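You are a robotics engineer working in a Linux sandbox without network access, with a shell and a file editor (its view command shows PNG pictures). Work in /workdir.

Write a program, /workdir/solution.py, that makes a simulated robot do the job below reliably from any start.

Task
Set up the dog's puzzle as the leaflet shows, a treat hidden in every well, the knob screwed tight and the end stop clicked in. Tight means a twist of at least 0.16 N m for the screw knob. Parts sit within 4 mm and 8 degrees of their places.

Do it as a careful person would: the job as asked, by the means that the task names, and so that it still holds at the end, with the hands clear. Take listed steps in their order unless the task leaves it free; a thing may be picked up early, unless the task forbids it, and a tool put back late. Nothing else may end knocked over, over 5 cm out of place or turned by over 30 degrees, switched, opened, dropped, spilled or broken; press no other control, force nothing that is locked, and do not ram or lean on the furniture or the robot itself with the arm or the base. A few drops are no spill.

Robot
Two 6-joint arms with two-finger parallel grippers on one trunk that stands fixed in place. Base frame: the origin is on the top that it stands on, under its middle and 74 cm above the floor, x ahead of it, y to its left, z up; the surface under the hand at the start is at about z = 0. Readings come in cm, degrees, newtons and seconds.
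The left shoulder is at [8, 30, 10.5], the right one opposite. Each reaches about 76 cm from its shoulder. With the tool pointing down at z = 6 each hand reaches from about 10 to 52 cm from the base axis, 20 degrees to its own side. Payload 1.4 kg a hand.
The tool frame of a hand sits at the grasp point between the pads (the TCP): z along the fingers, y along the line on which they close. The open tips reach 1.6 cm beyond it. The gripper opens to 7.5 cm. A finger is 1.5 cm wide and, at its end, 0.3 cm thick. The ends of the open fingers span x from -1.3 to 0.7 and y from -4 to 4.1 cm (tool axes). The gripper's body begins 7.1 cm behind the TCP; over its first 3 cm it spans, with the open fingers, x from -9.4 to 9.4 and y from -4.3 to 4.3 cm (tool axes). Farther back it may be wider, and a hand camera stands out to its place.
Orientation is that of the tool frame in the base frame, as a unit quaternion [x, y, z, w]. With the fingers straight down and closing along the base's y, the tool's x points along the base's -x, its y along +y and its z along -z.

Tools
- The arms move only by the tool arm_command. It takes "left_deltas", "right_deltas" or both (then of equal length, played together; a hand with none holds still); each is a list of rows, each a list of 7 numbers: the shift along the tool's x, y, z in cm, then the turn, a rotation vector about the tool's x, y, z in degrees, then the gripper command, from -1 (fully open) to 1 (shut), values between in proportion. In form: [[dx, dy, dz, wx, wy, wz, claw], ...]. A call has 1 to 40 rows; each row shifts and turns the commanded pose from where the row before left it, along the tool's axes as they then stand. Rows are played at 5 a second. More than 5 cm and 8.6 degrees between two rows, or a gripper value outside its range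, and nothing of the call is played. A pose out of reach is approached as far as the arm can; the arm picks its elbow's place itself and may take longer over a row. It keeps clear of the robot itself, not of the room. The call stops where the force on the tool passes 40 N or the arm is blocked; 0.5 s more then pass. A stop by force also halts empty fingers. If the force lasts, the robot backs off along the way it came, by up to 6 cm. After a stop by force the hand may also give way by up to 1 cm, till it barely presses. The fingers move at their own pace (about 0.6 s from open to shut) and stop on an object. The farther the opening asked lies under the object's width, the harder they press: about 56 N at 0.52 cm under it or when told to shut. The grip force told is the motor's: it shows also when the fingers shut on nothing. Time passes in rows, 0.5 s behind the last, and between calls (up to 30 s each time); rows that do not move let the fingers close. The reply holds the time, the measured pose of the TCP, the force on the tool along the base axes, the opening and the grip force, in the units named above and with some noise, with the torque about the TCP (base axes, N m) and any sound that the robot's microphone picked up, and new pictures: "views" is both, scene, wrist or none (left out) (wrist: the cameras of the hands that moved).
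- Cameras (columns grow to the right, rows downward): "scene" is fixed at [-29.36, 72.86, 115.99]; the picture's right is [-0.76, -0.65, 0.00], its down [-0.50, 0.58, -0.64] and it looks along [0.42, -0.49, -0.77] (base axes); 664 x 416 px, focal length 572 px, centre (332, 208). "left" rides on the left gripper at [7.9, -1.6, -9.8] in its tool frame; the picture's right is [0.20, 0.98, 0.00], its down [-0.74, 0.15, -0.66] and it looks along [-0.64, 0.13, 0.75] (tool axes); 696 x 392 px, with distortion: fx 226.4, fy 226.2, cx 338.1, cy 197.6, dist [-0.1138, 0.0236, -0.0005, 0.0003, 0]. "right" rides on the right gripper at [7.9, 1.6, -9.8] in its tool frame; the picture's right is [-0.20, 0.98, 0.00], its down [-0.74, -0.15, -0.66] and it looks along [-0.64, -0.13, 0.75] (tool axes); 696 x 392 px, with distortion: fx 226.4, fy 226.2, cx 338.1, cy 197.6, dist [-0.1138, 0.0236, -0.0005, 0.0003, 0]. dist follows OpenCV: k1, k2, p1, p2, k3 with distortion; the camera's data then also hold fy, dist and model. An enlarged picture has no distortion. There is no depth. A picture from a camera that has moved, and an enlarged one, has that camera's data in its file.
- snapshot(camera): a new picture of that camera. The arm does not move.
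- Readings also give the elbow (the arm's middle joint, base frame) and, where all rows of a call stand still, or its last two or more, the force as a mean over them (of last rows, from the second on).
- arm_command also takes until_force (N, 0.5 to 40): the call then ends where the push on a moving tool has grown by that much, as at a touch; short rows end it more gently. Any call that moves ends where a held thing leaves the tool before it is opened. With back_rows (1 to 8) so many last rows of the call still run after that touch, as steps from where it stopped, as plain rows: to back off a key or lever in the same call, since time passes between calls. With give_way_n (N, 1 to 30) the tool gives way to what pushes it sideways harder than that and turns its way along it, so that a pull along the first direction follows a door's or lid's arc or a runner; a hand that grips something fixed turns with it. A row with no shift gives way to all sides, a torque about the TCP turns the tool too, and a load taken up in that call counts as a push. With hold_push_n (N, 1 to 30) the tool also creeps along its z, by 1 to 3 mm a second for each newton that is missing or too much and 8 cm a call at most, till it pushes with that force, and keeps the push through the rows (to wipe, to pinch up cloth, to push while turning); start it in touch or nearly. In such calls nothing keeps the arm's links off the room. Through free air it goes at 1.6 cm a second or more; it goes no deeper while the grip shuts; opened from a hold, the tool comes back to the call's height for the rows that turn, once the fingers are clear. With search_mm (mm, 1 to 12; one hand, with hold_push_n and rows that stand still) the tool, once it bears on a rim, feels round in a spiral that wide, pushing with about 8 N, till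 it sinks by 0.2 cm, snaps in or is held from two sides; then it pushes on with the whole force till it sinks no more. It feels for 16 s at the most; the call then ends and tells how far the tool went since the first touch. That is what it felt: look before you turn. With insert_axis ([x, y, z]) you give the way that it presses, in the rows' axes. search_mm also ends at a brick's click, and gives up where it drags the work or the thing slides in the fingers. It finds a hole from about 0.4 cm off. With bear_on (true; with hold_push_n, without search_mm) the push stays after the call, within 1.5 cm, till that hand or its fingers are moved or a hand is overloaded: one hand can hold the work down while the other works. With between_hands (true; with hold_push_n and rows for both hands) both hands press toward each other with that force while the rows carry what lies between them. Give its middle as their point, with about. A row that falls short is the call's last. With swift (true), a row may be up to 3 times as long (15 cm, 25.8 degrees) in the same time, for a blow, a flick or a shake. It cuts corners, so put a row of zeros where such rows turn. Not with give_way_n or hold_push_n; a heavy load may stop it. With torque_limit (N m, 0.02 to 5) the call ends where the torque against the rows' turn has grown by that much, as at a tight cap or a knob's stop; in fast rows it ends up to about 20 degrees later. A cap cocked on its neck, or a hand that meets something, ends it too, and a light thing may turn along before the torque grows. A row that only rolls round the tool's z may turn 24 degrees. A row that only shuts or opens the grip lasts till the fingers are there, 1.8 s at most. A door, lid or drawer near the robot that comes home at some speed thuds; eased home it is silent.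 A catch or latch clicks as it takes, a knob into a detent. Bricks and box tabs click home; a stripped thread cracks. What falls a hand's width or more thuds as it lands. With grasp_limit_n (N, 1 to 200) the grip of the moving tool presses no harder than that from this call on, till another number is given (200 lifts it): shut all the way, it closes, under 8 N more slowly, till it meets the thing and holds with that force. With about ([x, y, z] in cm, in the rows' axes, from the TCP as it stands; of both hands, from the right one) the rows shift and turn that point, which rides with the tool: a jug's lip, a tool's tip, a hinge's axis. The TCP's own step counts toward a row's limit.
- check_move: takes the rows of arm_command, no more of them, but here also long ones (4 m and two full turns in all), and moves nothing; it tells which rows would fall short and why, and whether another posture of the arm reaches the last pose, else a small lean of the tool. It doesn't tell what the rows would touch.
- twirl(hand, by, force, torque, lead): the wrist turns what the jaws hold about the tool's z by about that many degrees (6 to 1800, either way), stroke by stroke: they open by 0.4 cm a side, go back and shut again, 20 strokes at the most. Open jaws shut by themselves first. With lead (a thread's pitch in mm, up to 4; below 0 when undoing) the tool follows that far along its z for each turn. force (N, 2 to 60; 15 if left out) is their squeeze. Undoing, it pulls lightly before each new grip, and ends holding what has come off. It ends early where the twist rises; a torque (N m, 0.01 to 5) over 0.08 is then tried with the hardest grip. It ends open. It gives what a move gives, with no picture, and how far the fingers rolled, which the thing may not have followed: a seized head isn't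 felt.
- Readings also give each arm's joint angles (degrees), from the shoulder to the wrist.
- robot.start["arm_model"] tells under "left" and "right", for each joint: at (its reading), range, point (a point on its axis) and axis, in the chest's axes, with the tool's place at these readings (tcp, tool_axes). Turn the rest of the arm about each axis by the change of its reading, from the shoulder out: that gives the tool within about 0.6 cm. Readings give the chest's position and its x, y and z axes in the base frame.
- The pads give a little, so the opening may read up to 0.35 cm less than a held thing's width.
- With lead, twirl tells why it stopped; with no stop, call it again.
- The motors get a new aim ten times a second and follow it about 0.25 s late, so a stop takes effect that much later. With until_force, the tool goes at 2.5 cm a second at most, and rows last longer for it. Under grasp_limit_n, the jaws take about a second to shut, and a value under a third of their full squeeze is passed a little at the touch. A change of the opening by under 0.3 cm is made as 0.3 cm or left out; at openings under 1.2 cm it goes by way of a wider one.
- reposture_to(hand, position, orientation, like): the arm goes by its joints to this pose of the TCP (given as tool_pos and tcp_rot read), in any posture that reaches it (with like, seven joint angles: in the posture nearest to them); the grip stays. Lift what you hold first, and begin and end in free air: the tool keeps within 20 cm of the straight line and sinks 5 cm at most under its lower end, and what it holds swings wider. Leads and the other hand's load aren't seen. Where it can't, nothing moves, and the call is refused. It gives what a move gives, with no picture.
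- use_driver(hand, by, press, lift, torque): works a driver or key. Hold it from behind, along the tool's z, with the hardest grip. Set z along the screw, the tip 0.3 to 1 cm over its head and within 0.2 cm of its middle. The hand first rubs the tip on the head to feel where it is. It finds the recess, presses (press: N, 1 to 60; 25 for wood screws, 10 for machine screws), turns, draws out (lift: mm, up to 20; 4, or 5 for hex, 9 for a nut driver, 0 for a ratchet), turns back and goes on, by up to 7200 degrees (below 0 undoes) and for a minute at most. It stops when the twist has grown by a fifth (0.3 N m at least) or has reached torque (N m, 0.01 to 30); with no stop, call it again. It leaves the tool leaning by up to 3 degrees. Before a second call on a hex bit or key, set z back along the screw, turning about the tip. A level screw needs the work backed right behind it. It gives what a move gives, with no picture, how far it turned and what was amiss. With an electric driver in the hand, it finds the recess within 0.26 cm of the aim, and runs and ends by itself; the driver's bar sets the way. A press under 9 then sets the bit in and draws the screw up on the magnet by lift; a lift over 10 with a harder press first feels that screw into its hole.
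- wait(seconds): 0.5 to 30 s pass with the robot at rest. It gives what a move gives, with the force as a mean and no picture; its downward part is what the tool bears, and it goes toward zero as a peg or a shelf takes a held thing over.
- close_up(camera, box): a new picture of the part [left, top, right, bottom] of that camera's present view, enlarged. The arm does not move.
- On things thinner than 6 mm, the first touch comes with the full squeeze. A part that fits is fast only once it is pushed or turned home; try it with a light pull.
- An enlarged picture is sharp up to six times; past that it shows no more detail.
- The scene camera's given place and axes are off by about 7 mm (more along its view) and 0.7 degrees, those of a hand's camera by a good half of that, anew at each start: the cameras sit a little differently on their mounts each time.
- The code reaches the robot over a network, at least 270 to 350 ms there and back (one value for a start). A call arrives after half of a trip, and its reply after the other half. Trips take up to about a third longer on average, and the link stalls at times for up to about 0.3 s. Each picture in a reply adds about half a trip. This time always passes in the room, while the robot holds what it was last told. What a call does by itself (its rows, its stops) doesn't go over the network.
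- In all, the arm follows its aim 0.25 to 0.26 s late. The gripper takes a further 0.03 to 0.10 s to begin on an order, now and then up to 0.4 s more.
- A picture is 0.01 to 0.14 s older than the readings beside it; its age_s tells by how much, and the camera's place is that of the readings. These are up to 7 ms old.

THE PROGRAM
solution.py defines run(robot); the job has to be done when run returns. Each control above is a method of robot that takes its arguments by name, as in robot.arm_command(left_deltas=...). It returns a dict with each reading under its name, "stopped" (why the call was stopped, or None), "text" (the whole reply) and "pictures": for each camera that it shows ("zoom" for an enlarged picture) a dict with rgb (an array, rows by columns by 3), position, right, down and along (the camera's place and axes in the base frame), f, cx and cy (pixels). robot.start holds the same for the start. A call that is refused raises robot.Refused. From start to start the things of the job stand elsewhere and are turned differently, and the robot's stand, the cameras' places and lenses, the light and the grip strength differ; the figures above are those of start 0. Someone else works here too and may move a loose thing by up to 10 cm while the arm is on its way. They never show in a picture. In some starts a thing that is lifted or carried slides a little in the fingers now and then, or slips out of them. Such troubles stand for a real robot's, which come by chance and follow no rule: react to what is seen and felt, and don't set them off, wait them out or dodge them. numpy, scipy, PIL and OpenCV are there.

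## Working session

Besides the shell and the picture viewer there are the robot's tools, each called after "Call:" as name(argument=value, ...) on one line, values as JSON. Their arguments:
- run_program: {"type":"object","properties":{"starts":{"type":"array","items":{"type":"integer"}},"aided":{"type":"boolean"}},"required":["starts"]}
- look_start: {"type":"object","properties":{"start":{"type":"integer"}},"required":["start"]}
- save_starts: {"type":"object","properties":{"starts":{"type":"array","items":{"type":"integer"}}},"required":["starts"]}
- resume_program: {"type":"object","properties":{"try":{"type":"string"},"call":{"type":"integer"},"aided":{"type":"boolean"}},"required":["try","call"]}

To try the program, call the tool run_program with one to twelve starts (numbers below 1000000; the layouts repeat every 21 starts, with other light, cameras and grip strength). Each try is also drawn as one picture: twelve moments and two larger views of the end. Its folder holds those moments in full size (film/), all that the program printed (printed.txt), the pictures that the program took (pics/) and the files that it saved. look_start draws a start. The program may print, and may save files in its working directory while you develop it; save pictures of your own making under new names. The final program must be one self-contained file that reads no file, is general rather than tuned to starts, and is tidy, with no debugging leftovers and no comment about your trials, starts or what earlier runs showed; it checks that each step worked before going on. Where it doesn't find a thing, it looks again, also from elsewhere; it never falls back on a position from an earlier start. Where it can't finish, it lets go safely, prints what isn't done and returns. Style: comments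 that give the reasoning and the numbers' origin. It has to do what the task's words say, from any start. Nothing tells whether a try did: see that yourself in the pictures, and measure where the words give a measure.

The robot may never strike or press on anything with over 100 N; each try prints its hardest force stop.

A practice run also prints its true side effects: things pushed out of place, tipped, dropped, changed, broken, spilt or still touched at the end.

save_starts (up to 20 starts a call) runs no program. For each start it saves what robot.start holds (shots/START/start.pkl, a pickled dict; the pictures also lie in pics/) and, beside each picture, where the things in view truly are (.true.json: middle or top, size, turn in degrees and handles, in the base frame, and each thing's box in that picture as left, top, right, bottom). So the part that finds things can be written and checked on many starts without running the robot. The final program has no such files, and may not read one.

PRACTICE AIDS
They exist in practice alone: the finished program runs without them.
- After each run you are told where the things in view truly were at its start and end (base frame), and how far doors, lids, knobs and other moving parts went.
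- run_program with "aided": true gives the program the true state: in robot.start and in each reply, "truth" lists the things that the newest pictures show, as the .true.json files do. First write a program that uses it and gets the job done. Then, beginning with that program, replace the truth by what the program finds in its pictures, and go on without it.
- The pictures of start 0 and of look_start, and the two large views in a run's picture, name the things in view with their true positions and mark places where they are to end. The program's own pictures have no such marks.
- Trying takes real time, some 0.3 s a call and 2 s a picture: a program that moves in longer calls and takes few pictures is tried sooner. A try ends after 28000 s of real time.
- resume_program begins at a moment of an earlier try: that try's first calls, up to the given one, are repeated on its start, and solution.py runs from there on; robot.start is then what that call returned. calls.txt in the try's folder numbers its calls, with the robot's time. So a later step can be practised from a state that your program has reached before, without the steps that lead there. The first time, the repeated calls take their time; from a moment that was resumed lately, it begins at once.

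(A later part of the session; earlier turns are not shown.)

```bash
cd /workdir && sed -n 290,560p src/g_job.py; cat exp/trace.py; cat exp/rec.py
```

```text
        self.rise(arm, 5.8)
        thing = Thing(arm.held.part, self.held_pose(arm))
        R = (inv(thing.footing) @ thing.pose)[:3, :3] if thing.fallen else np.eye(3)
        for spot in self.planner.free_spots(thing, [arm]):
            cost, P = self.planner.resting_place(arm, thing, inv(arm.held.pose), arm.gap + 1, R, [spot])
            if cost < np.inf:
                return self.set_down(arm, P)
        raise Setback('there is no room to put it down')

    def sink(self, arm, P, foot):
        """Lower the held part over the pose P toward a height; the height that its foot reaches.
        The arm gives about 1 cm to 8 N, so whatever is in the way is only pressed lightly."""
        self.follow(arm, arm.line(self.tool_for(arm, P, foot), 0.3), free=False)
        return self.held_pose(arm)[2, 3]

    # Fitting

    def pass_rim(self, arm, P, rim, misses, press):
        """Get the held part's foot past a rim. The holes have no chamfer, so where it catches it is
        lifted and tried a little to the side. `misses` gathers those tries, in the board's axes."""
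        axes = self.world.board[:2, :2]
        weights = [0.2, 1] if arm.held.part in SLIDES.values() else [1, 1]
        for _ in range(5):
            Q = shift(*axes @ likeliest_offset(misses, weights)) @ P
            self.align(arm, self.tool_for(arm, Q, rim + 0.35), 0.05)
            # Caught, it seems to sink by up to 0.25 cm, as the arm flexes.
            if self.sink(arm, Q, rim - 0.6 - max(press, 0.3)) < rim - 0.38:
                return Q
            misses.append((self.held_pose(arm) - P)[:2, 3] @ axes)
        return None

    def small_hole(self, arm, views):
        """Where the disc's small hole is in the board's frame: the disc may have turned."""
        disc = next(thing for thing in self.world.placed if thing.part is DISC)
        for view, turn in zip(views, (15, 1.5)):
            view.blocked = view.blocked + arm.held.pieces(inv(view.mount))
            P, prior = self.world.board @ disc.pose, spread(0.05, 0.05, 0.05, 0.2, 0.2, turn)
            fit = measure(view, DISC, P, prior)
            if fit.share > 0.5:
                disc.pose = inv(self.world.board) @ blend(view, fit, P, prior)[0]
        return apply(disc.pose, [*SMALL_HOLE, 0])[:2]

    def enter(self, arm, goal):
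        """Bring the held part past all its rims. Returns its pose there."""
        world, part = self.world, goal.part
        turn, cost = self.planner.best_turn(arm, *self.planner.stations(goal), part.period)
        if cost == np.inf:
            raise Setback("this grasp can't reach its place")
        entry, misses = goal.entry @ turn, {rim: [] for rim in goal.rims}
        self.go(arm, arm.solve(self.tool_for(arm, world.board @ entry, goal.hover), 1), rest=2)
        for _ in range(4):
            views = [self.look(arm), self.check_hold(arm, entry)]
            P = world.board @ (shift(*self.small_hole(arm, views) - PEG_HOLE) if part is PEG else np.eye(4)) @ entry
            for rim in goal.rims:
                if part is PEG and rim == TOP:
                    # In the disc's hole, it turns the disc along with it.
                    P = world.board @ entry
                Q = self.pass_rim(arm, P, rim, misses[rim], goal.press if rim == TOP else 0)
                if Q is None:
                    break
            else:
                # Half of what the hole has pushed it aside is taken over, so that it doesn't bind.
                return shift(*(self.held_pose(arm) - Q)[:2, 3] / 2) @ Q
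            self.follow(arm, arm.line(shift(z=goal.hover - self.held_pose(arm)[2, 3]) @ arm.tool(), 1.0), rest=2)
        raise Setback("it won't go in")

    def click_in(self, arm, goal, P):
        """Press the end stop in, harder each time, until its click is heard."""
        for force in (20, 30, 36):
            # The rows lead deep enough for the arm's give; the force ends them.
            postures = arm.line(self.tool_for(arm, P, goal.foot - force / 6), 0.25)
            if postures:
                arm.follow(postures, free=False, until_force=force)
            if 'snap' in arm.heard or 'click' in arm.heard:
                self.caught.append(goal.part)
                return
        raise Setback("it doesn't click")

    def screw(self, arm, P):
        """Turn the knob down its thread stroke by stroke, until a fresh grip can't turn it further."""
        heights, foot = self.world.heights(), self.held_pose(arm)[2, 3]
        grasp = grasp_pose(KNOB, yaw_of(inv(arm.held.pose) @ pose(ry(180))), 0)

        def tool(turn, foot):
            return self.tool_for(arm, P @ pose(rz(turn)), max(foot, SHOULDER))

        def last_flat(way):
            turn = 0
            while abs(turn) < 216 and self.planner.cost(arm, tool(turn + way, 0), 4, heights, 2, 1.5) < np.inf:
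                turn += way
            return turn

        back, end = last_flat(36), last_flat(-36)
        if back == end:
            raise Setback("the wrist can't turn it")
        self.caught.append(KNOB)
        turn, total, resisted = 0, 0, False
        # The thread takes 0.8 cm, or about six turns; the last of them are made slowly.
        while total < 12 * 360:
            arc = np.arange(turn, end - 1, -7.2 if total < 4 * 360 else -3.6)[1:]
            postures = [arm.solve(tool(a, foot + (a - turn) / 360 * PITCH - 0.08), 0.5) for a in arc]
            postures = [q for q in postures if q is not None]
            # 0.25 N m beyond the friction leaves a margin over the 0.16 N m that count as tight.
            stopped = postures and arm.follow(postures, free=False, torque_limit=0.25)
            middle = (turn + end) / 2
            reached = middle + wrap(yaw_of(inv(P) @ self.held_pose(arm)) - middle)
            total += turn - reached
            foot += (reached - turn) / 360 * PITCH
            self.trace_stroke(arm, stopped, total, foot)
            if stopped and resisted and turn - reached < 20:
                return
            resisted = bool(stopped)
            arm.grip(KNOB.width + 1.0)
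            arm.held.pose = inv(grasp)
            turn = reached + 36 * ((back - reached + 2) // 36)
            way_back = between(np.array([reached]), np.array([turn]), 7.5)
            self.follow(arm, [q for a in way_back if (q := arm.solve(tool(a[0], foot + 0.05), 0.5)) is not None])
            self.align(arm, tool(turn, foot), 0.08)
            arm.grip(0, 15)
        raise Setback("it doesn't get tight")

    def trace_stroke(self, *a):
        pass

    def fit(self, arm, goal):
        """Put the held part in its place and let go."""
        part, arm.heard = goal.part, ''
        P = self.enter(arm, goal)
        if part is END_STOP:
            self.click_in(arm, goal, P)
        elif part is KNOB:
            self.screw(arm, P)
        else:
            self.sink(arm, P, goal.foot - goal.press)
        if part in SLIDES.values():
            self.caught.append(part)
        self.release(arm)

    def push_home(self, goal, beyond):
        """Run a slide up the channel, to the closed end or to the slide before it. Gripped, it would
        jam under the lips at a degree's tilt, so the shut fingers only push its knob; they start
        behind the mouth and end `beyond` its place, which the arm's give takes up."""
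        world, start, end = self.world, CHANNEL_MOUTH + 1.2, goal.spot[0] - beyond
        world.placed = list(self.done.values())
        arm, T = self.planner.pusher(goal.part, start, end)
        if arm is None:
            raise Setback('no hand can push it')

        def tool(x, rise=0.0):
            return world.board @ shift(x, CHANNEL_Y, TOP + rise) @ T

        world.placed.append(Thing(goal.part, goal.entry))
        arm.claw = arm.claw_for(0)
        self.go(arm, arm.solve(tool(start, 2.8), 1), rest=2)
        self.look(arm)
        self.align(arm, tool(start), 0.15)
        self.follow(arm, arm.line(tool(end), 0.5), rest=3, free=False)
        self.follow(arm, arm.line(tool(goal.spot[0] + 1.2), 0.7))
        self.rise(arm, 8)
        arm.grip(5)
        self.hint = arm.tool()[:2, 3]

    # Checking

    def shows_seated(self, goal):
        """Does a close-up from where the hand is show a goal's part in its place?"""
        world, part = self.world, goal.part
        view = self.planner.active.close_up(apply(world.board @ goal.pose, np.vstack([part.corners, ring(3.5, 0)])))
        world.see_board(view)
        view.sunk = partial(world.sunk, view)
        P = world.board @ goal.pose
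        play = 0.3 if part is TREAT else 0.15
        prior = spread(play, play, 0.15, 1.5, 1.5, {0: 0.1, KNOB.period: 12}.get(part.period, 20 * play))
        fit = measure(view, part, P, prior)
        if fit.count < 8 or fit.share < 0.45:
            return False
        miss = np.abs(to_step(inv(P) @ blend(view, fit, P, prior)[0]))
        # The end stop's flange only passes slides that are within 0.15 cm of their places.
        allowed = [0.18 if part in SLIDES.values() else 0.5, 0.5, 0.3, 6, 6, 180 if part is KNOB else 8]
        self.trace_seat(view, goal, fit, miss)
        # A well leaves the fingers no room to set a treat straighter.
        return part is TREAT or bool((miss < allowed).all())

    def trace_seat(self, *a):
        pass

    def is_seated(self, goal):
        """Is a goal's part in its place? A no has to be borne out from another viewpoint."""
        spot = apply(self.world.board, goal.pose[:3, 3])[:2]
        if self.hint is None or norm(self.hint - spot) > 6:
            return False
        self.world.placed = [*self.done.values(), Thing(goal.part, goal.pose)]
        self.look(self.planner.active)
        return self.shows_seated(goal) or self.look_from(*self.planner.viewpoint(spot)) and self.shows_seated(goal)

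    # The whole

    def recover(self):
        """After a setback: put down what is still held, and get the hand clear."""
        arm = self.planner.active
        if arm.held and arm.gap > 1 and arm.held.part not in self.caught:
            self.put_aside(arm)
        else:
            arm.follow([arm.q], free=False)
            arm.held = None
            arm.grip(max(arm.gap, 2.5) + 1)
            self.rise(arm, 6)

    def advance(self, goal, attempt):
        """Do what is next to be done for a goal whose part isn't in its place."""
        if goal.part not in self.caught:
            self.world.placed = list(self.done.values())
            plan = self.fetch(goal)
            if plan.halfway is not None:
                return self.set_down(plan.arm, plan.halfway)
            self.fit(plan.arm, goal)
        if goal.part in SLIDES.values():
            self.push_home(goal, min(1 + 0.5 * attempt, 2))

    def finish(self, goal):
        """Bring a goal's part to its place, starting over from wherever a setback leaves it."""
        self.hint, trouble, self.planner.shunned = None, None, []
        for attempt in range(12):
            try:
                if trouble:
                    self.recover()
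                    trouble = None
                if self.is_seated(goal):
                    self.done[goal] = self.world.placed[-1]
                    return
                self.advance(goal, attempt)
            except (Setback, self.robot.Refused) as setback:
                trouble = setback
                self.planner.shunned.append(self.target)
                if goal.part is KNOB and KNOB in self.caught:
                    break   # it may look seated without being tight
        raise Setback(f'{goal.name}: {trouble or "it is not seen in its place"}')

    def withdraw(self):
        """Put down whatever is held and fold both arms away."""
        if self.planner.active.held:
            self.recover()
        for arm in self.arms:
            self.park(arm)


def run(robot):
    job = Job(robot)
    try:
        job.begin()
        for goal in GOALS:
            job.finish(goal)
    except (Setback, robot.Refused) as setback:
        print(f'Stopped at {setback}.')
    try:
        job.withdraw()
    except (Setback, robot.Refused) as setback:
        print(f'The hands are not folded away: {setback}.')
    undone = [goal.name for goal in GOALS if goal not in job.done]
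    print(f'Not done: {", ".join(undone)}.' if undone else 'The puzzle is set up.')

# ---- development only: tracing by monkeypatch ----
import time as _time, traceback as _tb, os as _os
np.set_printoptions(suppress=True, linewidth=200, precision=2)
_LOG = open('dbg.txt', 'w'); _ST = {'n': 0, 'R': None, 'job': None, 'img': 0}
def _now():
    L = _ST['R'].log if _ST['R'] else []
    t = next((r['time'] for n, k, r in L[::-1] if r and 'time' in r), 0)
    return '[%d %.0f]' % (sum(n != 'note' for n, k, r in L) - 1, t)
def log(*a): print(_now(), *a, file=_LOG, flush=True)
def _wrap(owner, name, after=None, before=None):
    f = getattr(owner, name) if owner else globals()[name]
    def g(*a, **k):
        if before: before(*a, **k)
        r = f(*a, **k)
        if after: after(r, *a, **k)
        return r
    if owner: setattr(owner, name, g)
    else: globals()[name] = g
def _truth(part, P):
    for n, k, r in _ST['R'].log[::-1]:
        if r and r.get('truth'):
            c = [t for t in r['truth'] if part.name in t['name'] and 'centre' in t]
            if not c: return None
            m = apply(P, [0, 0, part.height / 2]); t = min(c, key=lambda t: norm(m - t['centre']))
            return (m - t['centre']).round(2), round(float(wrap(yaw_of(P) - t['yaw'], part.period)), 1) if part.period else 0, t['tilt']
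def _pic(view, edges, T, tag, more=None):
    im = np.ascontiguousarray(view.rgb.astype(np.uint8))
    for e, t, c in [(edges, T, (255, 0, 255))] + (more or []):
        for u in view.pixels(apply(t, e.point)): cv2.circle(im, (int(u[0] + .5), int(u[1] + .5)), 1, c, -1)
    cv2.putText(im, _now() + tag, (4, 14), 0, .5, (255, 0, 0), 1)
    _os.makedirs('dbg', exist_ok=True); _ST['img'] += 1
    cv2.imwrite('dbg/%03d.jpg' % _ST['img'], im[..., ::-1], [cv2.IMWRITE_JPEG_QUALITY, 85]); return _ST['img']
def _after_measure(fit, view, part, P, prior, gap=None):
    n = _pic(view, part_edges(view, part, fit.T, gap), fit.T, ' %s %.2f' % (part.name, fit.share))
    if view.arm: _ST['R'].note('measure', part=PARTS.index(part), P=P, prior=prior, gap=gap, pose=view.pose, mount=view.mount, vgap=view.gap, white=view.white, T=fit.T, n=n, sunk=bool(view.sunk), board=_ST['job'].world.board)
    log('    measure #%d' % n, part.name, '%d/%d' % (fit.count, fit.expected), 'step', to_step(inv(P) @ view.pose @ fit.T), 'z %.2f' % (view.pose @ fit.T)[2, 3], 'vs truth', _truth(part, view.pose @ fit.T))
_wrap(None, 'measure', _after_measure)
_wrap(None, 'blend', lambda r, view, fit, P, prior: log('    blend', to_step(inv(P) @ r[0]), 'surprise %.1f' % r[1]))
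def _before_update(cal, predict, fit):
    log('    update %d/%d surprise %.1f' % (fit.count, fit.expected, cal.surprise(predict, fit)), to_step(inv(predict()[0]) @ fit.T))
_wrap(Calibration, 'update', before=_before_update)
_wrap(World, 'see_board', lambda r, w, v: None if r else log('    see_board', r))
_wrap(World, 'search_board', lambda r, w, v, d: log('  search_board', r, w.calibration.x[:3]))
def _things(job):
    w = job.world; log('board', w.calibration.x[:3])
    for t in sorted(w.loose, key=lambda t: t.part.name): log('   loose', t.part.name, t.pose[:3, 3].round(1), '%.0f q%.2f d%.0f' % (yaw_of(t.pose), t.quality, t.distance), 'lean %.0f' % lean_of(t.pose), 'TALL' * int(w.tall()[COARSE.index(t.middle)]))
    h = w.heights().widened[0]; _os.makedirs('dbg', exist_ok=True); _ST['img'] += 1
    im = cv2.applyColorMap(np.clip(np.sqrt(h) * 70, 0, 255).astype(np.uint8), cv2.COLORMAP_JET)
    im[cv2.resize((~w.bare).astype(np.uint8), h.shape[::-1], interpolation=0) * (h == 0) > 0] = 90
    cv2.imwrite('dbg/%03d.jpg' % _ST['img'], im[::-1, ::-1]); log('map #%d' % _ST['img'])
_wrap(Job, 'begin', lambda r, job: _things(job))
_wrap(Planner, 'plan', lambda p, pl, thing, placing: log('  plan', thing.part.name, thing.pose[:3, 3].round(1), 'tilt %.0f' % lean_of(thing.pose), p.arm and (p.arm.name, 'cost %.1f lean %.0f' % (p.cost, -np.degrees(np.arcsin((thing.pose @ p.grasp)[2, 0])))), None if p.halfway is None else (p.halfway[:2, 3], round(lean_of(p.halfway)))))
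_wrap(Job, 'finish', before=lambda job, goal: log('GOAL', goal.name))
_wrap(Job, 'align', lambda r, job, arm, T, within: log('    align', (arm.tool() - T)[:3, 3]))
def _force(arm): return np.array(arm.reply.get(arm.name + '_mean force', arm.reply[arm.name + '_contact_force'])).round(0)
_wrap(Job, 'sink', lambda r, job, arm, P, foot: log('    sink to %.2f got %.2f' % (foot, r), 'off', (job.held_pose(arm) - P)[:2, 3], 'F', _force(arm), 'gap', arm.gap))
def _seat(r, job, view, goal, fit, miss):
    P = job.world.board @ goal.pose; pts = apply(P, np.vstack([ring(r_, 1.35, n=int(12 * r_) + 1) for r_ in (0, .4, .8, 1.2, 1.6)]))
    ok = view.sees(pts) & ~view.sunk(pts); c = view.read(view.maps[goal.part.colour], view.project(pts))
    log('    SEAT', goal.name, '%d/%d' % (fit.count, fit.expected), miss, 'filled', filled(view, goal.part, P), 'disc %.2f of %d' % (c[ok].mean() if ok.any() else -1, ok.sum()))
_wrap(Job, 'trace_seat', _seat)
_wrap(Job, 'shows_seated', lambda r, job, goal: log('    shows_seated', r))
_wrap(Job, 'pass_rim', lambda r, job, arm, P, rim, misses, press: log('    RIM', arm.held.part.name, rim, 'missed', len(misses), *misses[-5:], 'IN' if r is not None else 'out', (job.held_pose(arm) - P)[:2, 3] @ job.world.board[:2, :2]))
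_wrap(Planner, 'pusher', lambda r, pl, part, a, b: log('  pusher', r[0] and (r[0].name, round(yaw_of(r[1] @ pose(ry(180)))), round(180 - lean_of(r[1])))))
def _followed(r, arm, postures, **k):
    if r or k.get('until_force') or k.get('rest') == 3: log('    FOLLOW', k, 'tool', apply(inv(_ST['job'].world.board), arm.tool()[:3, 3]), _force(arm), (r or '')[:150])
_wrap(Arm, 'follow', _followed)
_wrap(Job, 'release', before=lambda job, arm: log('    release at', apply(inv(job.world.board), job.held_pose(arm)[:3, 3]), _force(arm)))
_wrap(Arm, 'grip', lambda r, arm, *a, **k: log('    grip', a, 'gap', arm.gap, 'force', arm.reply[arm.name + '_grasp_force']))
def _said(r, arm, reply):
    keys = set(reply) | {'pictures'}
    extra = [l for l in reply.get('text', '').split('\n') if l.strip() and l.split(':')[0].strip() not in keys and not l.startswith('stops so')]
    odd = {k: v for k, v in reply.items() if not k.startswith(('left', 'right', 'chest')) and k not in ('time', 'text', 'pictures', 'truth', 'arm_model', 'stops so far') and v}
    if extra or odd: log('    SAID', odd, ' | '.join(extra)[:500])
_wrap(Arm, 'take', _said)
_wrap(Job, 'trace_stroke', lambda r, job, arm, stopped, total, foot: log('    stroke total %.0f foot %.2f' % (total, foot), 'tool', apply(inv(job.world.board), arm.tool()[:3, 3]), 'lag %.1f' % (arm.aim[5] - arm.q[5]), 'T', arm.reply[arm.name + '_torque'], 'F', _force(arm), 'gap', arm.gap, stopped))
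_wrap(Planner, 'viewpoint', lambda r, pl, spot: log('  viewpoint', spot, r[0] and r[0].name))
_wrap(Job, 'recover', before=lambda job: log('  recover', job.planner.active.name, job.planner.active.gap, job.planner.active.held and job.planner.active.held.part.name))
_wrap(Setback, '__init__', before=lambda s, *a: log('SETBACK', *a))
_wrap(Job, '__init__', lambda r, job, robot: _ST.update(job=job))
_run = run
def run(robot):
    R = _ST['R'] = Rec(robot); t0 = _time.process_time()
    try: _run(R)
    except Exception: log(_tb.format_exc()); print(_tb.format_exc()[-300:])
    log('END cpu %.0f' % (_time.process_time() - t0)); R.save()
import pickle, cv2
class Rec:
    """development only: records every call and reply"""
    def __init__(s, robot):
        s.r = robot; s.start = robot.start; s.Refused = robot.Refused; s.log = [('start', {}, s._pack(robot.start))]
    def _pack(s, r):
        if not isinstance(r, dict): return r
        d = dict(r)
        if d.get('pictures'):
            d['pictures'] = {k: {**{a: b for a, b in p.items() if a != 'rgb'}, 'png': cv2.imencode('.png', p['rgb'])[1].tobytes()} for k, p in d['pictures'].items()}
        return d
    def __getattr__(s, n):
        f = getattr(s.r, n)
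        def g(**k):
            r = f(**k); s.log.append((n, k, s._pack(r))); return r
        return g
    def note(s, tag, **k):
        s.log.append(('note', dict(k, tag=tag), None))
    def save(s):
        pickle.dump(s.log, open('log.pkl', 'wb'))
```

```bash
cd /workdir && cat src/c_vision.py; cat exp/e7.py; cat tools/ed.py
```

```text
# ---------------------------------------------------------------------------
# Seeing: colours, outlines, and fitting a shape's pose to a picture's edges.
# ---------------------------------------------------------------------------

# Each colour as log(R/G), log(B/G) and log(G), all relative to the table top,
# which takes out a camera's gain and cast; then how far it scatters along its
# hue's ray, across it and in brightness.
COLOURS = {
    'table': (0.00, 0.00, -0.05, 0.07, 0.07, 0.30),
    'white': (0.16, -0.13, 0.30, 0.07, 0.06, 0.20),
    'black': (0.10, -0.07, -1.30, 0.12, 0.10, 0.35),
    'wood': (0.32, -0.39, 0.00, 0.10, 0.06, 0.45),
    'shade': (0.43, -0.53, -0.75, 0.08, 0.06, 0.35),
    'treat': (0.60, -0.68, -0.45, 0.11, 0.06, 0.40),
    'orange': (0.78, -1.07, -0.35, 0.20, 0.08, 0.45),
    'yellow': (0.36, -1.20, 0.00, 0.28, 0.08, 0.45),
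    'red': (1.08, -0.18, -0.85, 0.22, 0.09, 0.50),
    'green': (-0.55, -0.55, -0.30, 0.18, 0.08, 0.45),
    'teal': (-0.68, -0.11, -0.20, 0.20, 0.07, 0.45),
    'blue': (-0.41, 0.43, -0.60, 0.13, 0.08, 0.45),
    'purple': (0.44, 0.57, -0.90, 0.16, 0.09, 0.50),
}


class View:
    """A picture with its camera. `told` is the camera's pose as the robot gives it, `pose` the
    best estimate; `blocked` are the pieces (camera frame) of the hand that stand in the way."""

    def __init__(self, picture, white=None):
        self.rgb = picture['rgb'].astype(np.float32)
        self.size = np.array(self.rgb.shape[1::-1])
        self.focal = np.array([picture['f'], picture.get('fy', picture['f'])])
        self.centre = np.array([picture['cx'], picture['cy']]) - 0.5
        self.dist = np.array(picture.get('dist', np.zeros(5)), float)
        axes = np.array([picture['right'], picture['down'], picture['along']], float).T
        self.told = pose(Rotation.from_matrix(axes).as_matrix(), picture['position'])
        self.pose = self.told
        self.white = white
        self.zoom = self.focal[0] / 226
        self.arm = None
        self.blocked = []
        self.sunk = None   # tells which points (base frame) the board hides

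    def pixels(self, P):
        """Pixels of points in the camera's frame; far outside for points behind it."""
        z = np.maximum(P[..., 2], 1e-3)
        x, y = np.clip(P[..., 0] / z, -9, 9), np.clip(P[..., 1] / z, -9, 9)
        k1, k2, p1, p2, _ = self.dist
        r = x * x + y * y
        gain = 1 + r * (k1 + r * k2)
        xy = np.stack([x * gain + 2 * p1 * x * y + p2 * (r + 2 * x * x),
                       y * gain + 2 * p2 * x * y + p1 * (r + 2 * y * y)], -1)
        return xy * self.focal + self.centre

    def project(self, P):
        return self.pixels(apply(inv(self.pose), P))

    def rays(self, uv):
        """Directions in the camera's frame, with z = 1."""
        uv = np.asarray(uv, float)
        ray = np.concatenate([(uv - self.centre) / self.focal, np.ones(uv.shape[:-1] + (1,))], -1)
        for _ in range(25 if self.dist.any() else 0):
            ray[..., :2] += 0.8 * (uv - self.pixels(ray)) / self.focal
        return ray

    def at_height(self, uv, z):
        d = self.rays(uv) @ self.pose[:3, :3].T
        return self.pose[:3, 3] + d * ((z - self.pose[2, 3]) / np.minimum(d[..., 2:], -1e-3))

    def shows(self, uv, margin=3):
        return ((uv >= margin) & (uv <= self.size - 1 - margin)).all(-1)

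    @staticmethod
    def read(image, uv):
        uv = uv.astype(np.float32)
        flat = uv.reshape(-1, uv.shape[-2], 2)
        out = cv2.remap(image, flat, None, cv2.INTER_LINEAR, borderMode=cv2.BORDER_REPLICATE)
        return out.reshape(uv.shape[:-1] + image.shape[2:])

    def table_colour(self):
        """The bluish half of the brighter pixels where the table should be."""
        x, y = np.meshgrid(np.arange(0, 55.0), np.arange(-60, 60.0))
        uv = self.project(np.c_[x.ravel(), y.ravel(), np.zeros(x.size)])
        uv = uv[self.shows(uv)].astype(int)
        rgb = self.rgb[uv[:, 1], uv[:, 0]] + 4
        rgb = rgb[rgb[:, 1] > np.percentile(rgb[:, 1], 30)]
        blueness = rgb[:, 2] / rgb[:, 0]
        return np.median(rgb[blueness >= np.percentile(blueness, 55)], 0)

    @cached_property
    def hues(self):
        """The three planes in which COLOURS are given."""
        white = self.table_colour() if self.white is None else self.white
        log = np.log((cv2.GaussianBlur(self.rgb, (0, 0), 0.7) + 4) / white.astype(np.float32))
        return np.dstack([log[..., 0] - log[..., 1], log[..., 2] - log[..., 1], log[..., 1]])

    @cached_property
    def maps(self):
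        """How well each pixel goes with each colour (0 to 1); 'dark' is falling log brightness."""
        a, b, g = np.moveaxis(self.hues, -1, 0)
        scores = []
        for ca, cb, cg, along, across, bright in COLOURS.values():
            ua, ub = map(float, unit(np.array([ca + 1e-6, cb])))
            d = ((((a - ca) * ua + (b - cb) * ub) / along) ** 2
                 + (((a - ca) * ub - (b - cb) * ua) / across) ** 2 + ((g - cg) / bright) ** 2)
            scores.append((1 + d / 8) ** -4)
        total = sum(scores) + 1e-5
        maps = {name: score / total for name, score in zip(COLOURS, scores)}
        maps['wood'] += maps.pop('shade')
        maps['bright'] = 1.5 * g + 0.5 * (a + b)
        maps['dark'] = -maps['bright']
        return maps

    @cached_property
    def free(self):
        """The pixels that the hand leaves free, worked out for every third one."""
        grid = np.stack(np.meshgrid(*(np.arange(1.0, n, 3) for n in self.size)), -1)
        hidden = covered(self.rays(grid.reshape(-1, 2)), self.blocked, 0.015).reshape(grid.shape[:2])
        return cv2.resize(hidden.astype(np.uint8), tuple(self.size), interpolation=cv2.INTER_NEAREST) == 0

    def sees(self, P, margin=3):
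        """Which of these points (base frame) are in the picture and not behind the hand."""
        uv = self.project(P)
        u, v = np.moveaxis(np.clip(uv, 0, self.size - 1).astype(int), -1, 0)
        return self.shows(uv, margin) & self.free[v, u]


def flat(P):
    return P[:, :2] / np.maximum(P[:, 2:], 0.05)


def hull(P):
    """Indices of the corners that outline a convex piece (camera frame), anticlockwise."""
    return cv2.convexHull(flat(P).astype(np.float32), returnPoints=False).ravel()


def covered(points, pieces, margin=0.0):
    """Which points appear within the outline of one of the pieces (all in the camera's frame)."""
    xy, out = flat(points), np.zeros(len(points), bool)
    for piece in pieces:
        if piece[:, 2].max() < 0.5:
            continue
        corners = flat(piece)[hull(piece)]
        if len(corners) > 2:
            along = unit(np.roll(corners, -1, 0) - corners)
            normal = np.c_[along[:, 1], -along[:, 0]]
            out |= ((xy @ normal.T - (corners * normal).sum(1)).max(1) < margin)
    return out


class Edges:
    """Samples on a shape's edges: each has a point, a direction along the edge, one that
    leads out of its colour, and that colour's name. A wall mirrors the ground and may lose its
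    colour, so at the edges of a wall any step in the picture counts."""

    def __init__(self, point=(), along=(), out=(), colour=(), wall=False):
        self.point, self.along, self.out = (np.reshape(a, (-1, 3)) for a in (point, along, out))
        self.colour = np.broadcast_to(np.asarray(colour, 'U8'), len(self.point))
        self.wall = np.broadcast_to(wall, len(self.point))

    def __add__(self, other):
        return Edges(*(np.concatenate([a, b]) for a, b in zip(vars(self).values(), vars(other).values())))

    def __getitem__(self, keep):
        return Edges(*(a[keep] for a in vars(self).values()))

    def __len__(self):
        return len(self.point)


def circle_edges(radius, z, centre, colour, n=40):
    out = ring(1.0, 0.0, n=n)
    return Edges(ring(radius, z, centre, n), np.cross([0, 0, 1.0], out), out, colour)


def line_edges(a, b, out, colour, step=0.6):
    a, b = np.array(a, float), np.array(b, float)
    n = max(int(norm(b - a) / step), 1)
    points = a + (b - a) * ((np.arange(n) + 0.5) / n)[:, None]
    return Edges(points, np.tile(unit(b - a), (n, 1)), np.tile(out, (n, 1)), colour)


def outline(pieces, T, colour, step=0.2):
    """The silhouette of a solid made of convex pieces, with T its pose in the camera's frame."""
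    seen = [apply(T, piece) for piece in pieces]
    eye = inv(T)[:3, 3]
    edges = Edges()
    for i, piece in enumerate(pieces):
        corners = piece[hull(seen[i])]
        sides = np.roll(corners, -1, 0) - corners
        ends = np.cumsum(norm(sides))
        s = np.arange(step / 2, ends[-1], step)
        k = np.searchsorted(ends, s)
        along = unit(sides[k])
        points = corners[k] + sides[k] - along * (ends[k] - s)[:, None]
        found = Edges(points, along, unit(np.cross(along, points - eye)), colour)
        edges = edges + found[~covered(apply(T, points), seen[:i] + seen[i + 1:], 0.002)]
    return edges


def edge_pixels(view, edges, T):
    """Where the samples fall in the picture, and the edges' outward normals there."""
    uv = view.pixels(apply(T, edges.point))
    along = unit(view.pixels(apply(T, edges.point + 0.01 * edges.along)) - uv)
    normal = np.c_[along[:, 1], -along[:, 0]]
    out = view.pixels(apply(T, edges.point + 0.01 * edges.out)) - uv
    return uv, normal * np.where((out * normal).sum(1) < 0, -1, 1)[:, None]


def find_edges(view, edges, uv, normal, reach):
    """How far along each normal the edge really lies (pixels), and whether there is one.

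    The colour map says which edge it is; the peak of the plain RGB gradient beside it says
    where, since a threshold on blurred colours would lie off the true edge."""
    t = np.arange(-reach - 4, reach + 4.1, 0.5)
    line = uv[:, None] + normal[:, None] * t[None, :, None]
    side = np.c_[normal[:, 1], -normal[:, 0]][:, None]
    rgb = sum(view.read(view.rgb, line + k * side) for k in (-1, 0, 1)) / 3
    slope, drop = np.zeros((2, *line.shape[:2]))
    slope[:, 2:-2] = norm(rgb[:, 4:] - rgb[:, :-4] + rgb[:, 3:-1] - rgb[:, 1:-3])
    for name in np.unique(edges.colour):
        member = view.read(view.maps[name], line[edges.colour == name])
        drop[edges.colour == name, 6:-6] = np.minimum(member[:, :-12] - member[:, 12:], 1)
    drop[edges.wall] = 0.7 + 0.3 * drop[edges.wall]
    peak = (slope >= np.roll(slope, 1, 1)) & (slope > np.roll(slope, -1, 1))
    peak &= (drop > 0.25) & (slope > 8) & (np.abs(t) <= reach)
    score = peak * drop * np.sqrt(slope) * np.exp(-0.7 * (t / reach) ** 2)
    k, rows = np.clip(score.argmax(1), 1, len(t) - 2), np.arange(len(uv))
    a, b, c = slope[rows, k - 1], slope[rows, k], slope[rows, k + 1]
    offset = t[k] + 0.25 * (a - c) / np.minimum(a - 2 * b + c, -1e-6)
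    good = score[rows, k] > 0
    return np.where(good, offset, 0.0), good


def pixel_jacobian(view, points, normal, T):
    """How the samples move along their normals with a small step of the shape."""
    P = apply(T, points)
    uv = view.pixels(P)
    g = np.stack([((view.pixels(P + 1e-3 * T[:3, i]) - uv) * normal).sum(1) for i in range(3)], 1) * 1e3
    return np.c_[g, np.radians(np.cross(points, g))]


@dataclass
class Fit:
    """A shape's pose in the camera's frame."""

    T: np.ndarray
    information: np.ndarray = None  # what the picture alone knows of it, in the shape's frame
    count: int = 0                  # edge samples that the picture bears out
    share: float = 0.0              # their share of
    expected: int = 0               # those that should show


def coarse_pose(view, edges_of, T, prior):
    """Search the prior's range for the pose whose edges part the colours best: ever narrower
    rounds of random poses, each drawn round the best of the round before."""
    rng = np.random.default_rng(0)
    mean, cov, precision = np.zeros(6), prior * 1.5, np.linalg.inv(prior)
    for width, count in ((5, 2500), (4, 800), (3, 500), (2, 400)):
        at = T @ from_step(mean)
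        edges = edges_of(at)
        edges = edges[view.shows(view.pixels(apply(at, edges.point)), -20)]
        edges = edges[rng.permutation(len(edges))[:200]]
        if len(edges) < 8:
            break
        normal = edge_pixels(view, edges, at)[1] * width * view.zoom ** 0.5
        steps = rng.multivariate_normal(mean, cov, count)
        R = Rotation.from_rotvec(steps[:, 3:], degrees=True).as_matrix()
        uv = view.pixels(apply(T, edges.point @ R.transpose(0, 2, 1) + steps[:, None, :3]))
        def step_in(image, k):
            return view.read(image, uv[:, k] - normal[k]) - view.read(image, uv[:, k] + normal[k])

        drop = np.zeros(uv.shape[:2], np.float32)
        for name in np.unique(edges.colour):
            drop[:, edges.colour == name] = step_in(view.maps[name], edges.colour == name)
        if edges.wall.any():
            drop[:, edges.wall] = 0.8 * np.tanh(norm(step_in(view.rgb, edges.wall)) / 30)
        score = (np.clip(drop, -0.5, 1) * view.shows(uv, 0)).mean(1)
        score -= 0.002 * ((steps @ precision) * steps).sum(1)
        best = steps[np.argsort(-score)[:20]]
        mean = best[0]
        cov = 0.5 * np.cov(best.T) + 0.03 * cov
    return T @ from_step(mean)


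def fit_pose(view, edges_of, T0, prior, T=None, reaches=(8, 5, 3, 2)):
    """Robust least squares on the edges, held to T0 by the covariance `prior`."""
    T = T0 if T is None else T
    precision = np.linalg.inv(prior)
    fit = Fit(T)
    for reach in reaches:
        edges = edges_of(T)
        edges = edges[view.shows(view.pixels(apply(T, edges.point)), 5)]
        if len(edges) < 8:
            return Fit(T)
        uv, normal = edge_pixels(view, edges, T)
        offset, good = find_edges(view, edges, uv, normal, reach)
        target = uv + normal * offset[:, None]
        # Neighbouring samples share their errors, so together they count as 40 of 0.5 px.
        worth = min(1.0, 40 / len(edges)) / 0.5 ** 2
        for _ in range(4):
            miss = ((target - view.pixels(apply(T, edges.point))) * normal).sum(1)
            weight = worth * good / (1 + (miss / (0.3 * reach)) ** 2) ** 2
            J = pixel_jacobian(view, edges.point, normal, T)
            information = J.T @ (J * weight[:, None])
            pull = J.T @ (weight * miss) - precision @ to_step(inv(T0) @ T)
            T = T @ from_step(np.linalg.solve(information + precision, pull))
        near = good & (np.abs(miss) < view.zoom ** 0.5)
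        fit = Fit(T, information, int(near.sum()), float(near.mean()), len(edges))
    return fit


def part_edges(view, part, T, gap=None):
    """The edges of a part that the hand doesn't hide; `gap` is the opening that holds it."""
    # The table is black, too, in deep shade; it is still brighter than a black part.
    edges = outline(part.pieces, T, 'dark' if part.colour == 'black' else part.colour, part.radius / 16)
    eye = inv(T)[:3, 3]
    if part.face and eye[2] > part.height:
        # The walls under its main face that are turned to the camera have an upper edge too.
        faces = [piece[np.isclose(piece[:, 2], part.face)] for piece in part.pieces
                 if np.isclose(piece[:, 2].max(), part.face)]
        taller = [apply(T, piece) for piece in part.pieces if piece[:, 2].max() > part.face + 0.01]
        crease = outline(faces, T, part.colour, part.radius / 16)
        edges += crease[(crease.out[:, 2] < 0) & ~covered(apply(T, crease.point), taller, 0.01)]
        edges.wall = (edges.point[:, 2] < part.face + 0.01) & (edges.out[:, 2] < 0.02)
        # The two edges of a wall that shows less than 6 pixels high can't be told apart.
        high = -edges.out[:, 2] * min(part.face, 1.0) * view.focal[0] / norm(eye)
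        edges = edges[~(edges.wall & (high > 1.5) & (high < 6))]
    for radius, z, centre in part.holes if eye[2] > part.height else ():
        # Over a hole's near rim one sees what lies beneath, under its far rim its darker wall.
        rim = circle_edges(radius, z, centre, part.colour, int(20 * radius) + 12)
        rim.out = -rim.out
        through = (((eye - rim.point) * rim.out).sum(1) < 0) & (radius > z)
        rim.colour = np.where(through, part.colour, 'bright')
        taller = [apply(T, piece) for piece in part.pieces if piece[:, 2].max() > z]
        edges = edges + rim[~covered(apply(T, rim.point), taller, 0.01)]
    P = apply(T, edges.point)
    hidden = covered(P, view.blocked, 0.008)
    if gap is not None and part.colour != 'black':
        # What is held shows in front of a finger where the ray passes between the two.
        camera, held = view.mount[:3, 3], apply(view.mount, P)
        at_front = np.clip((camera[0] - FINGER_FRONT) / (camera[0] - held[:, 0]), 0, 1)
        passing = camera[1] + (held[:, 1] - camera[1]) * at_front
        hidden &= np.maximum(np.abs(passing), np.abs(held[:, 1])) > gap / 2 - 0.1
    if view.sunk:
        hidden |= view.sunk(apply(view.pose, P))
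    return edges[~hidden]


def sketch(view, part, T, window):
    """A part's silhouette in a window of the picture."""
    rows, columns = window
    mask = np.zeros((rows.stop - rows.start, columns.stop - columns.start), np.uint8)
    shapes = [(piece, 1) for piece in part.pieces]
    shapes += [(ring(0.85 * radius, z, centre, 16), 0) for radius, z, centre in part.holes if radius > z]
    for corners, value in shapes:
        uv = np.clip(view.pixels(apply(T, corners)) - [columns.start, rows.start], -2000, 2000)
        cv2.fillConvexPoly(mask, cv2.convexHull((uv * 8).astype(np.int32)), value, shift=3)
    return mask > 0


def window_round(view, uv, pad):
    low = np.clip(uv.min(0) - pad, 0, view.size - 1).astype(int)
    high = np.clip(uv.max(0) + pad, low + 1, view.size).astype(int)
    return slice(low[1], high[1]), slice(low[0], high[0])


def filled(view, part, P):
    """How much of a part's silhouette at the pose P has its colour; None if too little shows."""
    if view.sees(apply(P, part.corners)).mean() < 0.6:
        return None
    window = window_round(view, view.project(apply(P, part.corners)), 2)
    drawn = sketch(view, part, inv(view.pose) @ P, window) & view.free[window]
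    return view.maps[part.colour][window][drawn].mean() if drawn.any() else None


def grown(view, core, window):
    """Blur mixes a thing's rim into other colours. This is its blob out to where the mix is even,
    and the band round it."""
    rgb = view.rgb[window]
    near, far = (cv2.dilate(core.astype(np.uint8), np.ones((n, n), np.uint8)) > 0 for n in (5, 11))
    inner, outer = (cv2.GaussianBlur(rgb * m, (0, 0), 2.5) / (cv2.GaussianBlur(m, (0, 0), 2.5)[..., None] + 1e-6)
                    for m in (core[..., None].astype(np.float32), (~near)[..., None].astype(np.float32)))
    free = view.free[window]
    return (core | near & (norm(rgb - inner) < norm(rgb - outer))) & free, far & ~near & free


def match_blob(view, part, blob, window, P):
    """Shift a part over the table till its silhouette lies on a blob; its pose and the overlap."""
    corner = np.array([window[1].start, window[0].start])
    middle = apply(P, part.corners.mean(0))[2]
    want = view.at_height(np.argwhere(blob).mean(0)[::-1] + corner, middle)
    for last in (False, False, True):
        whole = sketch(view, part, inv(view.pose) @ P, window)
        drawn = whole & view.free[window]
        if not drawn.any():
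            return P, 0.0
        if not last:
            P = shift(*want - view.at_height(np.argwhere(drawn).mean(0)[::-1] + corner, middle)) @ P
    showing = view.sees(apply(P, part.corners), 0).mean()
    return P, (drawn & blob).sum() / (drawn | blob).sum() * min(1.0, 0.3 + showing)


def measure(view, part, P, prior, gap=None):
    """Fit a part that lies near the pose P (base frame)."""
    edges_of = partial(part_edges, view, part, gap=gap)
    T = inv(view.pose) @ P
    # A wide search can mistake one rim for another, so narrow ones have their say first.
    fit = Fit(T)
    for width in (0.1, 0.35, 1.0):
        start = coarse_pose(view, edges_of, T, prior * width ** 2)
        fit = max(fit, fit_pose(view, edges_of, T, prior, start, (6, 4, 3, 2)), key=lambda f: f.count * f.share)
        if fit.share > 0.88:
            break
    if fit.count:
        # Its distance is judged by its size, which is known to about 1 %.
        eye = inv(fit.T)[:3, 3]
        doubt = spread(0.01, 0.01, 0.01, 1, 1, 0.3)
        doubt[:3, :3] += np.outer(eye, eye) * 0.01 ** 2
        fit.information = np.linalg.solve(np.eye(6) + fit.information @ doubt, fit.information)
    return fit


def blend(view, fit, P, prior):
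    """The likeliest pose given a fit and the belief (P, prior), and how far the two disagree,
    as a squared Mahalanobis distance."""
    miss = to_step(inv(P) @ view.pose @ fit.T)
    pull = np.linalg.solve(np.eye(6) + fit.information @ prior, fit.information @ miss)
    return P @ from_step(prior @ pull), miss @ pull

MODEL={'arm_model': {'left': {'at': [0.53, 25.22, 0.0, 76.29, 79.19, 89.47, 0.54], 'range': [[-148.0, 173.0], [-88.0, 118.0], [0.0, 0.0], [2.0, 175.0], [-88.0, 88.0], [2.0, 178.0], [-118.0, 118.0]], 'point': [[6.0, 30.0, -4.09], [8.0, 29.98, 0.0], [8.0, 29.98, 0.0], [19.25, 29.87, 23.89], [44.45, 29.64, 24.87], [48.31, 29.61, 17.42], [44.32, 29.61, 13.94]], 'axis': [[0.0, 0.0, -1.0], [0.0093, 1.0, 0.0], [0.0, 0.0, 0.0], [0.0093, 1.0, 0.0], [0.0093, 1.0, 0.0], [0.9999, -0.0093, -0.0124], [0.0125, 0.0091, 0.9999]], 'slides': [False, False, False, False, False, False, False], 'tcp': [39.75, 29.49, 0.9], 'tool_axes': [[-0.9999, -0.0002, 0.0125], [-0.0003, 1.0, -0.0091], [-0.0125, -0.0091, -0.9999]]}, 'right': {'at': [0.47, 26.22, 0.0, 73.57, 82.15, 89.57, 0.7], 'range': [[-148.0, 173.0], [-88.0, 118.0], [0.0, 0.0], [2.0, 175.0], [-88.0, 88.0], [2.0, 178.0], [-118.0, 118.0]], 'point': [[6.0, -30.0, -4.09], [8.0, -29.98, 0.0], [8.0, -29.98, 0.0], [19.66, -29.89, 23.69], [44.82, -29.68, 25.44], [48.52, -29.65, 17.91], [44.45, -29.66, 14.51]], 'axis': [[0.0, 0.0, 1.0], [-0.0082, 1.0, 0.0], [0.0, 0.0, 0.0], [-0.0082, 1.0, 0.0], [-0.0082, 1.0, 0.0], [-0.9994, -0.0082, 0.0338], [-0.0338, 0.0073, -0.9994]], 'slides': [False, False, False, False, False, False, False], 'tcp': [39.61, -29.54, 1.57], 'tool_axes': [[-0.9994, 0.004, 0.0338], [0.0042, 1.0, 0.0072], [-0.0338, 0.0073, -0.9994]]}}, 'chest position': [0.0, 0.01, 10.51]}
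def run(robot):
    n='left'; link=Linkage(MODEL,n)
    rp=lambda r:pose(Rotation.from_quat(r[n+'_tcp_rot']).as_matrix(),r[n+'_tool_pos'])
    np.set_printoptions(suppress=True,precision=2,linewidth=200)
    q0=link.joints(rp(robot.start)); aim=q0+np.array([0.09,-0.41,0.93,-1.04,0.12,0.48])
    K=np.array([1.4,1.4,1.4,.17,.17,.13])
    for F in (4,8,8,12,16,20,24,28,32,0):
        pl,ax,T=link.chain(q0); foot=apply(T,[0,0,0.9])-[0,0,2.5]
        tau=(ax*np.cross((foot-pl)/100,[0,0,-F])).sum(1); want=q0+tau/K
        rows=[]; last=aim
        for a in between(aim,want,.7):
            rows.append([*map(float,to_step(inv(link.tool(last))@link.tool(a))),1.0]); last=a
        aim=want
        r=robot.arm_command(left_deltas=rows+[[0]*6+[1.0]]*3); q=link.joints(rp(r))
        print(F,'lead',aim-q,'moved',q-q0,'pos',(rp(r)-link.tool(q0))[:3,3],'F',r.get('left_mean force',r['left_contact_force']),r['left_torque'],r.get('heard'),r['stopped'])
def sub(path, a, b, n=1):
    s=open(path).read(); assert s.count(a)>=1, (path,a); assert n!=1 or s.count(a)==1,(path,a,s.count(a)); open(path,'w').write(s.replace(a,b))
def cut(path, a, b, new):
    s=open(path).read(); i=s.index(a); j=s.index(b,i); open(path,'w').write(s[:i]+new+s[j:])
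A,B,C,D,E,F,G=['/workdir/src/'+n for n in('a_geom.py','b_parts.py','c_vision.py','d_arm.py','e_world.py','f_plan.py','g_job.py')]
T='/workdir/exp/trace.py'
```

```bash
cd /workdir && for f in t14 t15 t16 t_plan; do echo "#### $f"; cat tmp/$f.py; done; cat tools/rerun.py; ls exp runs | head -150
```

```text
#### t14
from why import *
for run,call in (('015_start13',160),('015_start4',114),('015_start7',199),('015_start9',190)):
    job=job_at(run,call); w=job.world; pl=job.planner
    L=load(run); truth={}
    for n,k,r in L[:call+40]:
        if r and r.get('truth'):
            for t in r['truth']:
                if 'centre' in t: truth[t['name']]=t
    print('==',run, list(truth)[:30])
    for t in sorted(w.loose,key=lambda t:t.part.name):
        c=[u for u in truth.values() if t.part.name in u['name']]
        d=min([norm(t.middle-u['centre']) for u in c] or [99])
        if d>2 or t.fallen: print('  ',t.part.name,t.pose[:3,3].round(1),'lean %.0f q%.2f d%.0f'%(lean_of(t.pose),t.quality,t.distance),'off %.1f'%d,'board',apply(inv(w.board),t.middle).round(1))
#### t15
import pickle,sys
sys.path.insert(0,'/workdir/tools')
from rerun import *
from scipy.optimize import least_squares
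job=job_at('015_start13',160); arm=job.arms[1]
D=[]
for roll,lean,z,r,why in pickle.load(open('runs/014_start13/guard.pkl','rb')):
    if 'meet' not in why or r>20.9: continue
    T=upright([arm.link.base[0]+r-.06,arm.link.base[1],z],roll,lean); q=arm.link.joints(T)
    D.append((roll,lean,z,r,T,q,arm.link.chain(q)))
def seg(P,a,b):
    t=np.clip((P-a)@(b-a)/((b-a)@(b-a)),0,1); return norm(P-a-t[:,None]*(b-a))
tips,body=hand_skin(3.6,1.6); cam=body[:,0]>1.5
if __name__=='__main__':
  for roll,lean,z,r,T,q,(pl,ax,_) in D:
    out=[]
    for name,pts in (('tips',tips),('body',body[~cam]),('cam',body[cam])):
        P=apply(T,pts); L=(P-arm.link.base)@rz(q[0])
        out.append('%s col %.1f up %.1f'%(name,seg(P,pl[0]*[1,1,0],pl[0]).min(),seg(P,pl[1],pl[2]).min()))
    c=(apply(T,[8.6,1.6,-10.7])-pl[1])@rz(q[0])@ry(q[1])
    print(roll,lean,z,'r %.1f'%r,' | '.join(out),'cam in upper',c.round(1))
#### t16
from t15 import *
import json,glob
def guard(arm,T,gap):
    q=arm.link.joints(T)
    if q is None or (q<arm.link.low+3).any() or (q>arm.link.high-3).any(): return None
    qq=arm.link.joints(shift(z=3)@T)
    if qq is None or (qq<arm.link.low+3).any() or (qq>arm.link.high-3).any(): return None
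    pl=arm.link.chain(q)[0]; tips,body=hand_skin(gap,1.6*arm.link.sign); P=apply(T,np.vstack([tips,body]))
    return min(seg(P,pl[1],pl[2]).min(),seg(P,pl[0]*[1,1,0],pl[1]).min())
for s in range(20):
    tr=[]
    for f in glob.glob(f'/workdir/shots/{s}/pics/*.true.json'):
        j=json.load(open(f)); tr+=j if isinstance(j,list) else j['things']
    b=next(t for t in tr if 'board' in t['name']); B=pose(rz(b['yaw']),[*b['centre'][:2],0])
    T={tuple(t['centre']):t for t in tr if 'treat' in t['name'] and 'centre' in t}
    out=[]
    for name,P,gap in [('w%d'%(k+1),B@shift(*w,1.7),2.6) for k,w in enumerate(WELLS)]+[('t%s'%(c[:2],),pose(rz(t['yaw']),[*c[:2],.4]),3.6) for c,t in T.items()]:
        best=max([(d,l,a.name[0]) for a in job.arms for y in (0,180) for l in LEANS if (d:=guard(a,P@grasp_pose(TREAT,y,l),gap))] or [(0,0,'')])
        if best[0]<6.5: out.append('%s %.1f %d %s'%(name,*best))
    print(s,len(T),b['centre'][:2],out)
#### t_plan
import sys,time,json,types; sys.path.insert(0,'/workdir/tools')
from dev import *
def world_of(st):
    D=pickle.load(open(f'/workdir/shots/{st}/start.pkl','rb')); W=World()
    tr=[]
    for c in('scene','left','right'):
        for t in json.load(open(f'/workdir/shots/{st}/pics/000_{c}.true.json'))['things']:
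            if 'centre' in t and not any(t['name']==u['name'] and t['centre']==u['centre'] for u in tr): tr.append(t)
    b=[t for t in tr if 'board' in t['name']][0]
    W.calibration.reset_board(*b['centre'][:2],b['yaw'],.1)
    R=types.SimpleNamespace(start=D); arms=[Arm(R,n,W.calibration) for n in('left','right')]
    for t in tr:
        for p in PARTS:
            if p.name in t['name']: W.loose.append(Thing(p,pose(rz(t['yaw']),[*t['centre'][:2],t['foot_top_z'][0]])))
    W.note_table(View(D['pictures']['scene']))
    for a in arms: W.note_table(a.view(D['pictures'][a.name]))
    return W,arms,tr
if __name__=='__main__':
  for st in map(int,sys.argv[1:]):
    W,arms,tr=world_of(st); W.bare[:]|=COARSE.points[...,0]<58; P=Planner(W,arms); out=[]; t0=time.time()
    for g in GOALS:
        ts=[t for t in W.loose if t.part is g.part]
        pc=P.goal_costs(g)
        if not ts: out.append(f'{g.name[:6]}:?{pc.min():.0f}'); continue
        t=min(ts,key=lambda t:(P.pick_costs(t)+pc).min()) 
        p=P.plan(t,pc)
        out.append(f"{g.name[:6]}:{p.arm.name[0]}{lean_of(p.grasp@pose(ry(180))):.0f}/{p.cost:.0f}"+('' if p.halfway is None else f'R{p.halfway[:2,3]}'))
        W.loose.remove(t); W.placed.append(Thing(g.part,g.pose))
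    print(st,W.calibration.x[:3],'%.0fs'%(time.time()-t0),' '.join(out),flush=True)
"""rerun.py RUN CALL: replays a run's replies through the job up to a call; pickles the job to tmp/job_RUN_CALL.pkl"""
from dev import *
import pickle
class Stop(BaseException): pass
class Fake:
    class Refused(Exception): pass
    def __init__(s, run, upto):
        s.L=[e for e in load(run) if e[0]!='note']; s.i=0; s.upto=upto; s.start=s.fix(s.L[0][2])
    def fix(s,r): return dict(r,pictures={k:unpack(p) for k,p in (r.get('pictures') or {}).items()})
    def __getattr__(s,n):
        if n.startswith('__'): raise AttributeError(n)
        def g(**k):
            s.i+=1
            if s.i>s.upto or s.i>=len(s.L): raise Stop()
            name,kk,r=s.L[s.i]
            if name!=n: print('DIVERGED at',s.i,n,name); raise Stop()
            return s.fix(r)
        return g
class P(pickle.Pickler):
    def persistent_id(s,o):
        if isinstance(o,Part): 
            for i,p in enumerate(PARTS):
                if o is p: return ('part',i)
        if isinstance(o,Goal): return ('goal',GOALS.index(o))
        if isinstance(o,Fake): return ('robot',0)
class U(pickle.Unpickler):
    def persistent_load(s,k): return {'part':PARTS,'goal':GOALS,'robot':[None]}[k[0]][k[1]]
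def job_at(run,call):
    import os
    f='/workdir/tmp/job_%s_%d.pkl'%(run,call)
    if os.path.exists(f): return U(open(f,'rb')).load()
    job=Job(Fake(run,call))
    try:
        job.begin()
        for g in GOALS: job.finish(g)
    except (Stop,Setback) as e: print('ended',repr(e),job.robot.i)
    P(open(f,'wb')).dump(job); return job
if __name__=='__main__': job_at(sys.argv[1],int(sys.argv[2]))
exp:
bench1.py
e1.py
e2.py
e3.py
e3run.py
e4run.py
e5run.py
e6.py
e7.py
guard.py
kin0.py
only.py
only_begin.py
rec.py
some.py
trace.py
which.py

runs:
001_start0
003_start13
003_start17
004_start0
005_start0
005_start11
005_start13
006_start13
007_start13
008_start0
008_start13
009_start0
009_start18
009_start4
010_start0
011_start0
011_start1
011_start2
012_start1
012_start3
013_start0
013_start1
013_start3
013_start4
013_start5
013_start6
014_start13
015_start10
015_start11
015_start13
015_start2
015_start4
015_start7
015_start8
015_start9
016_start13
017_start2
018_start11
```

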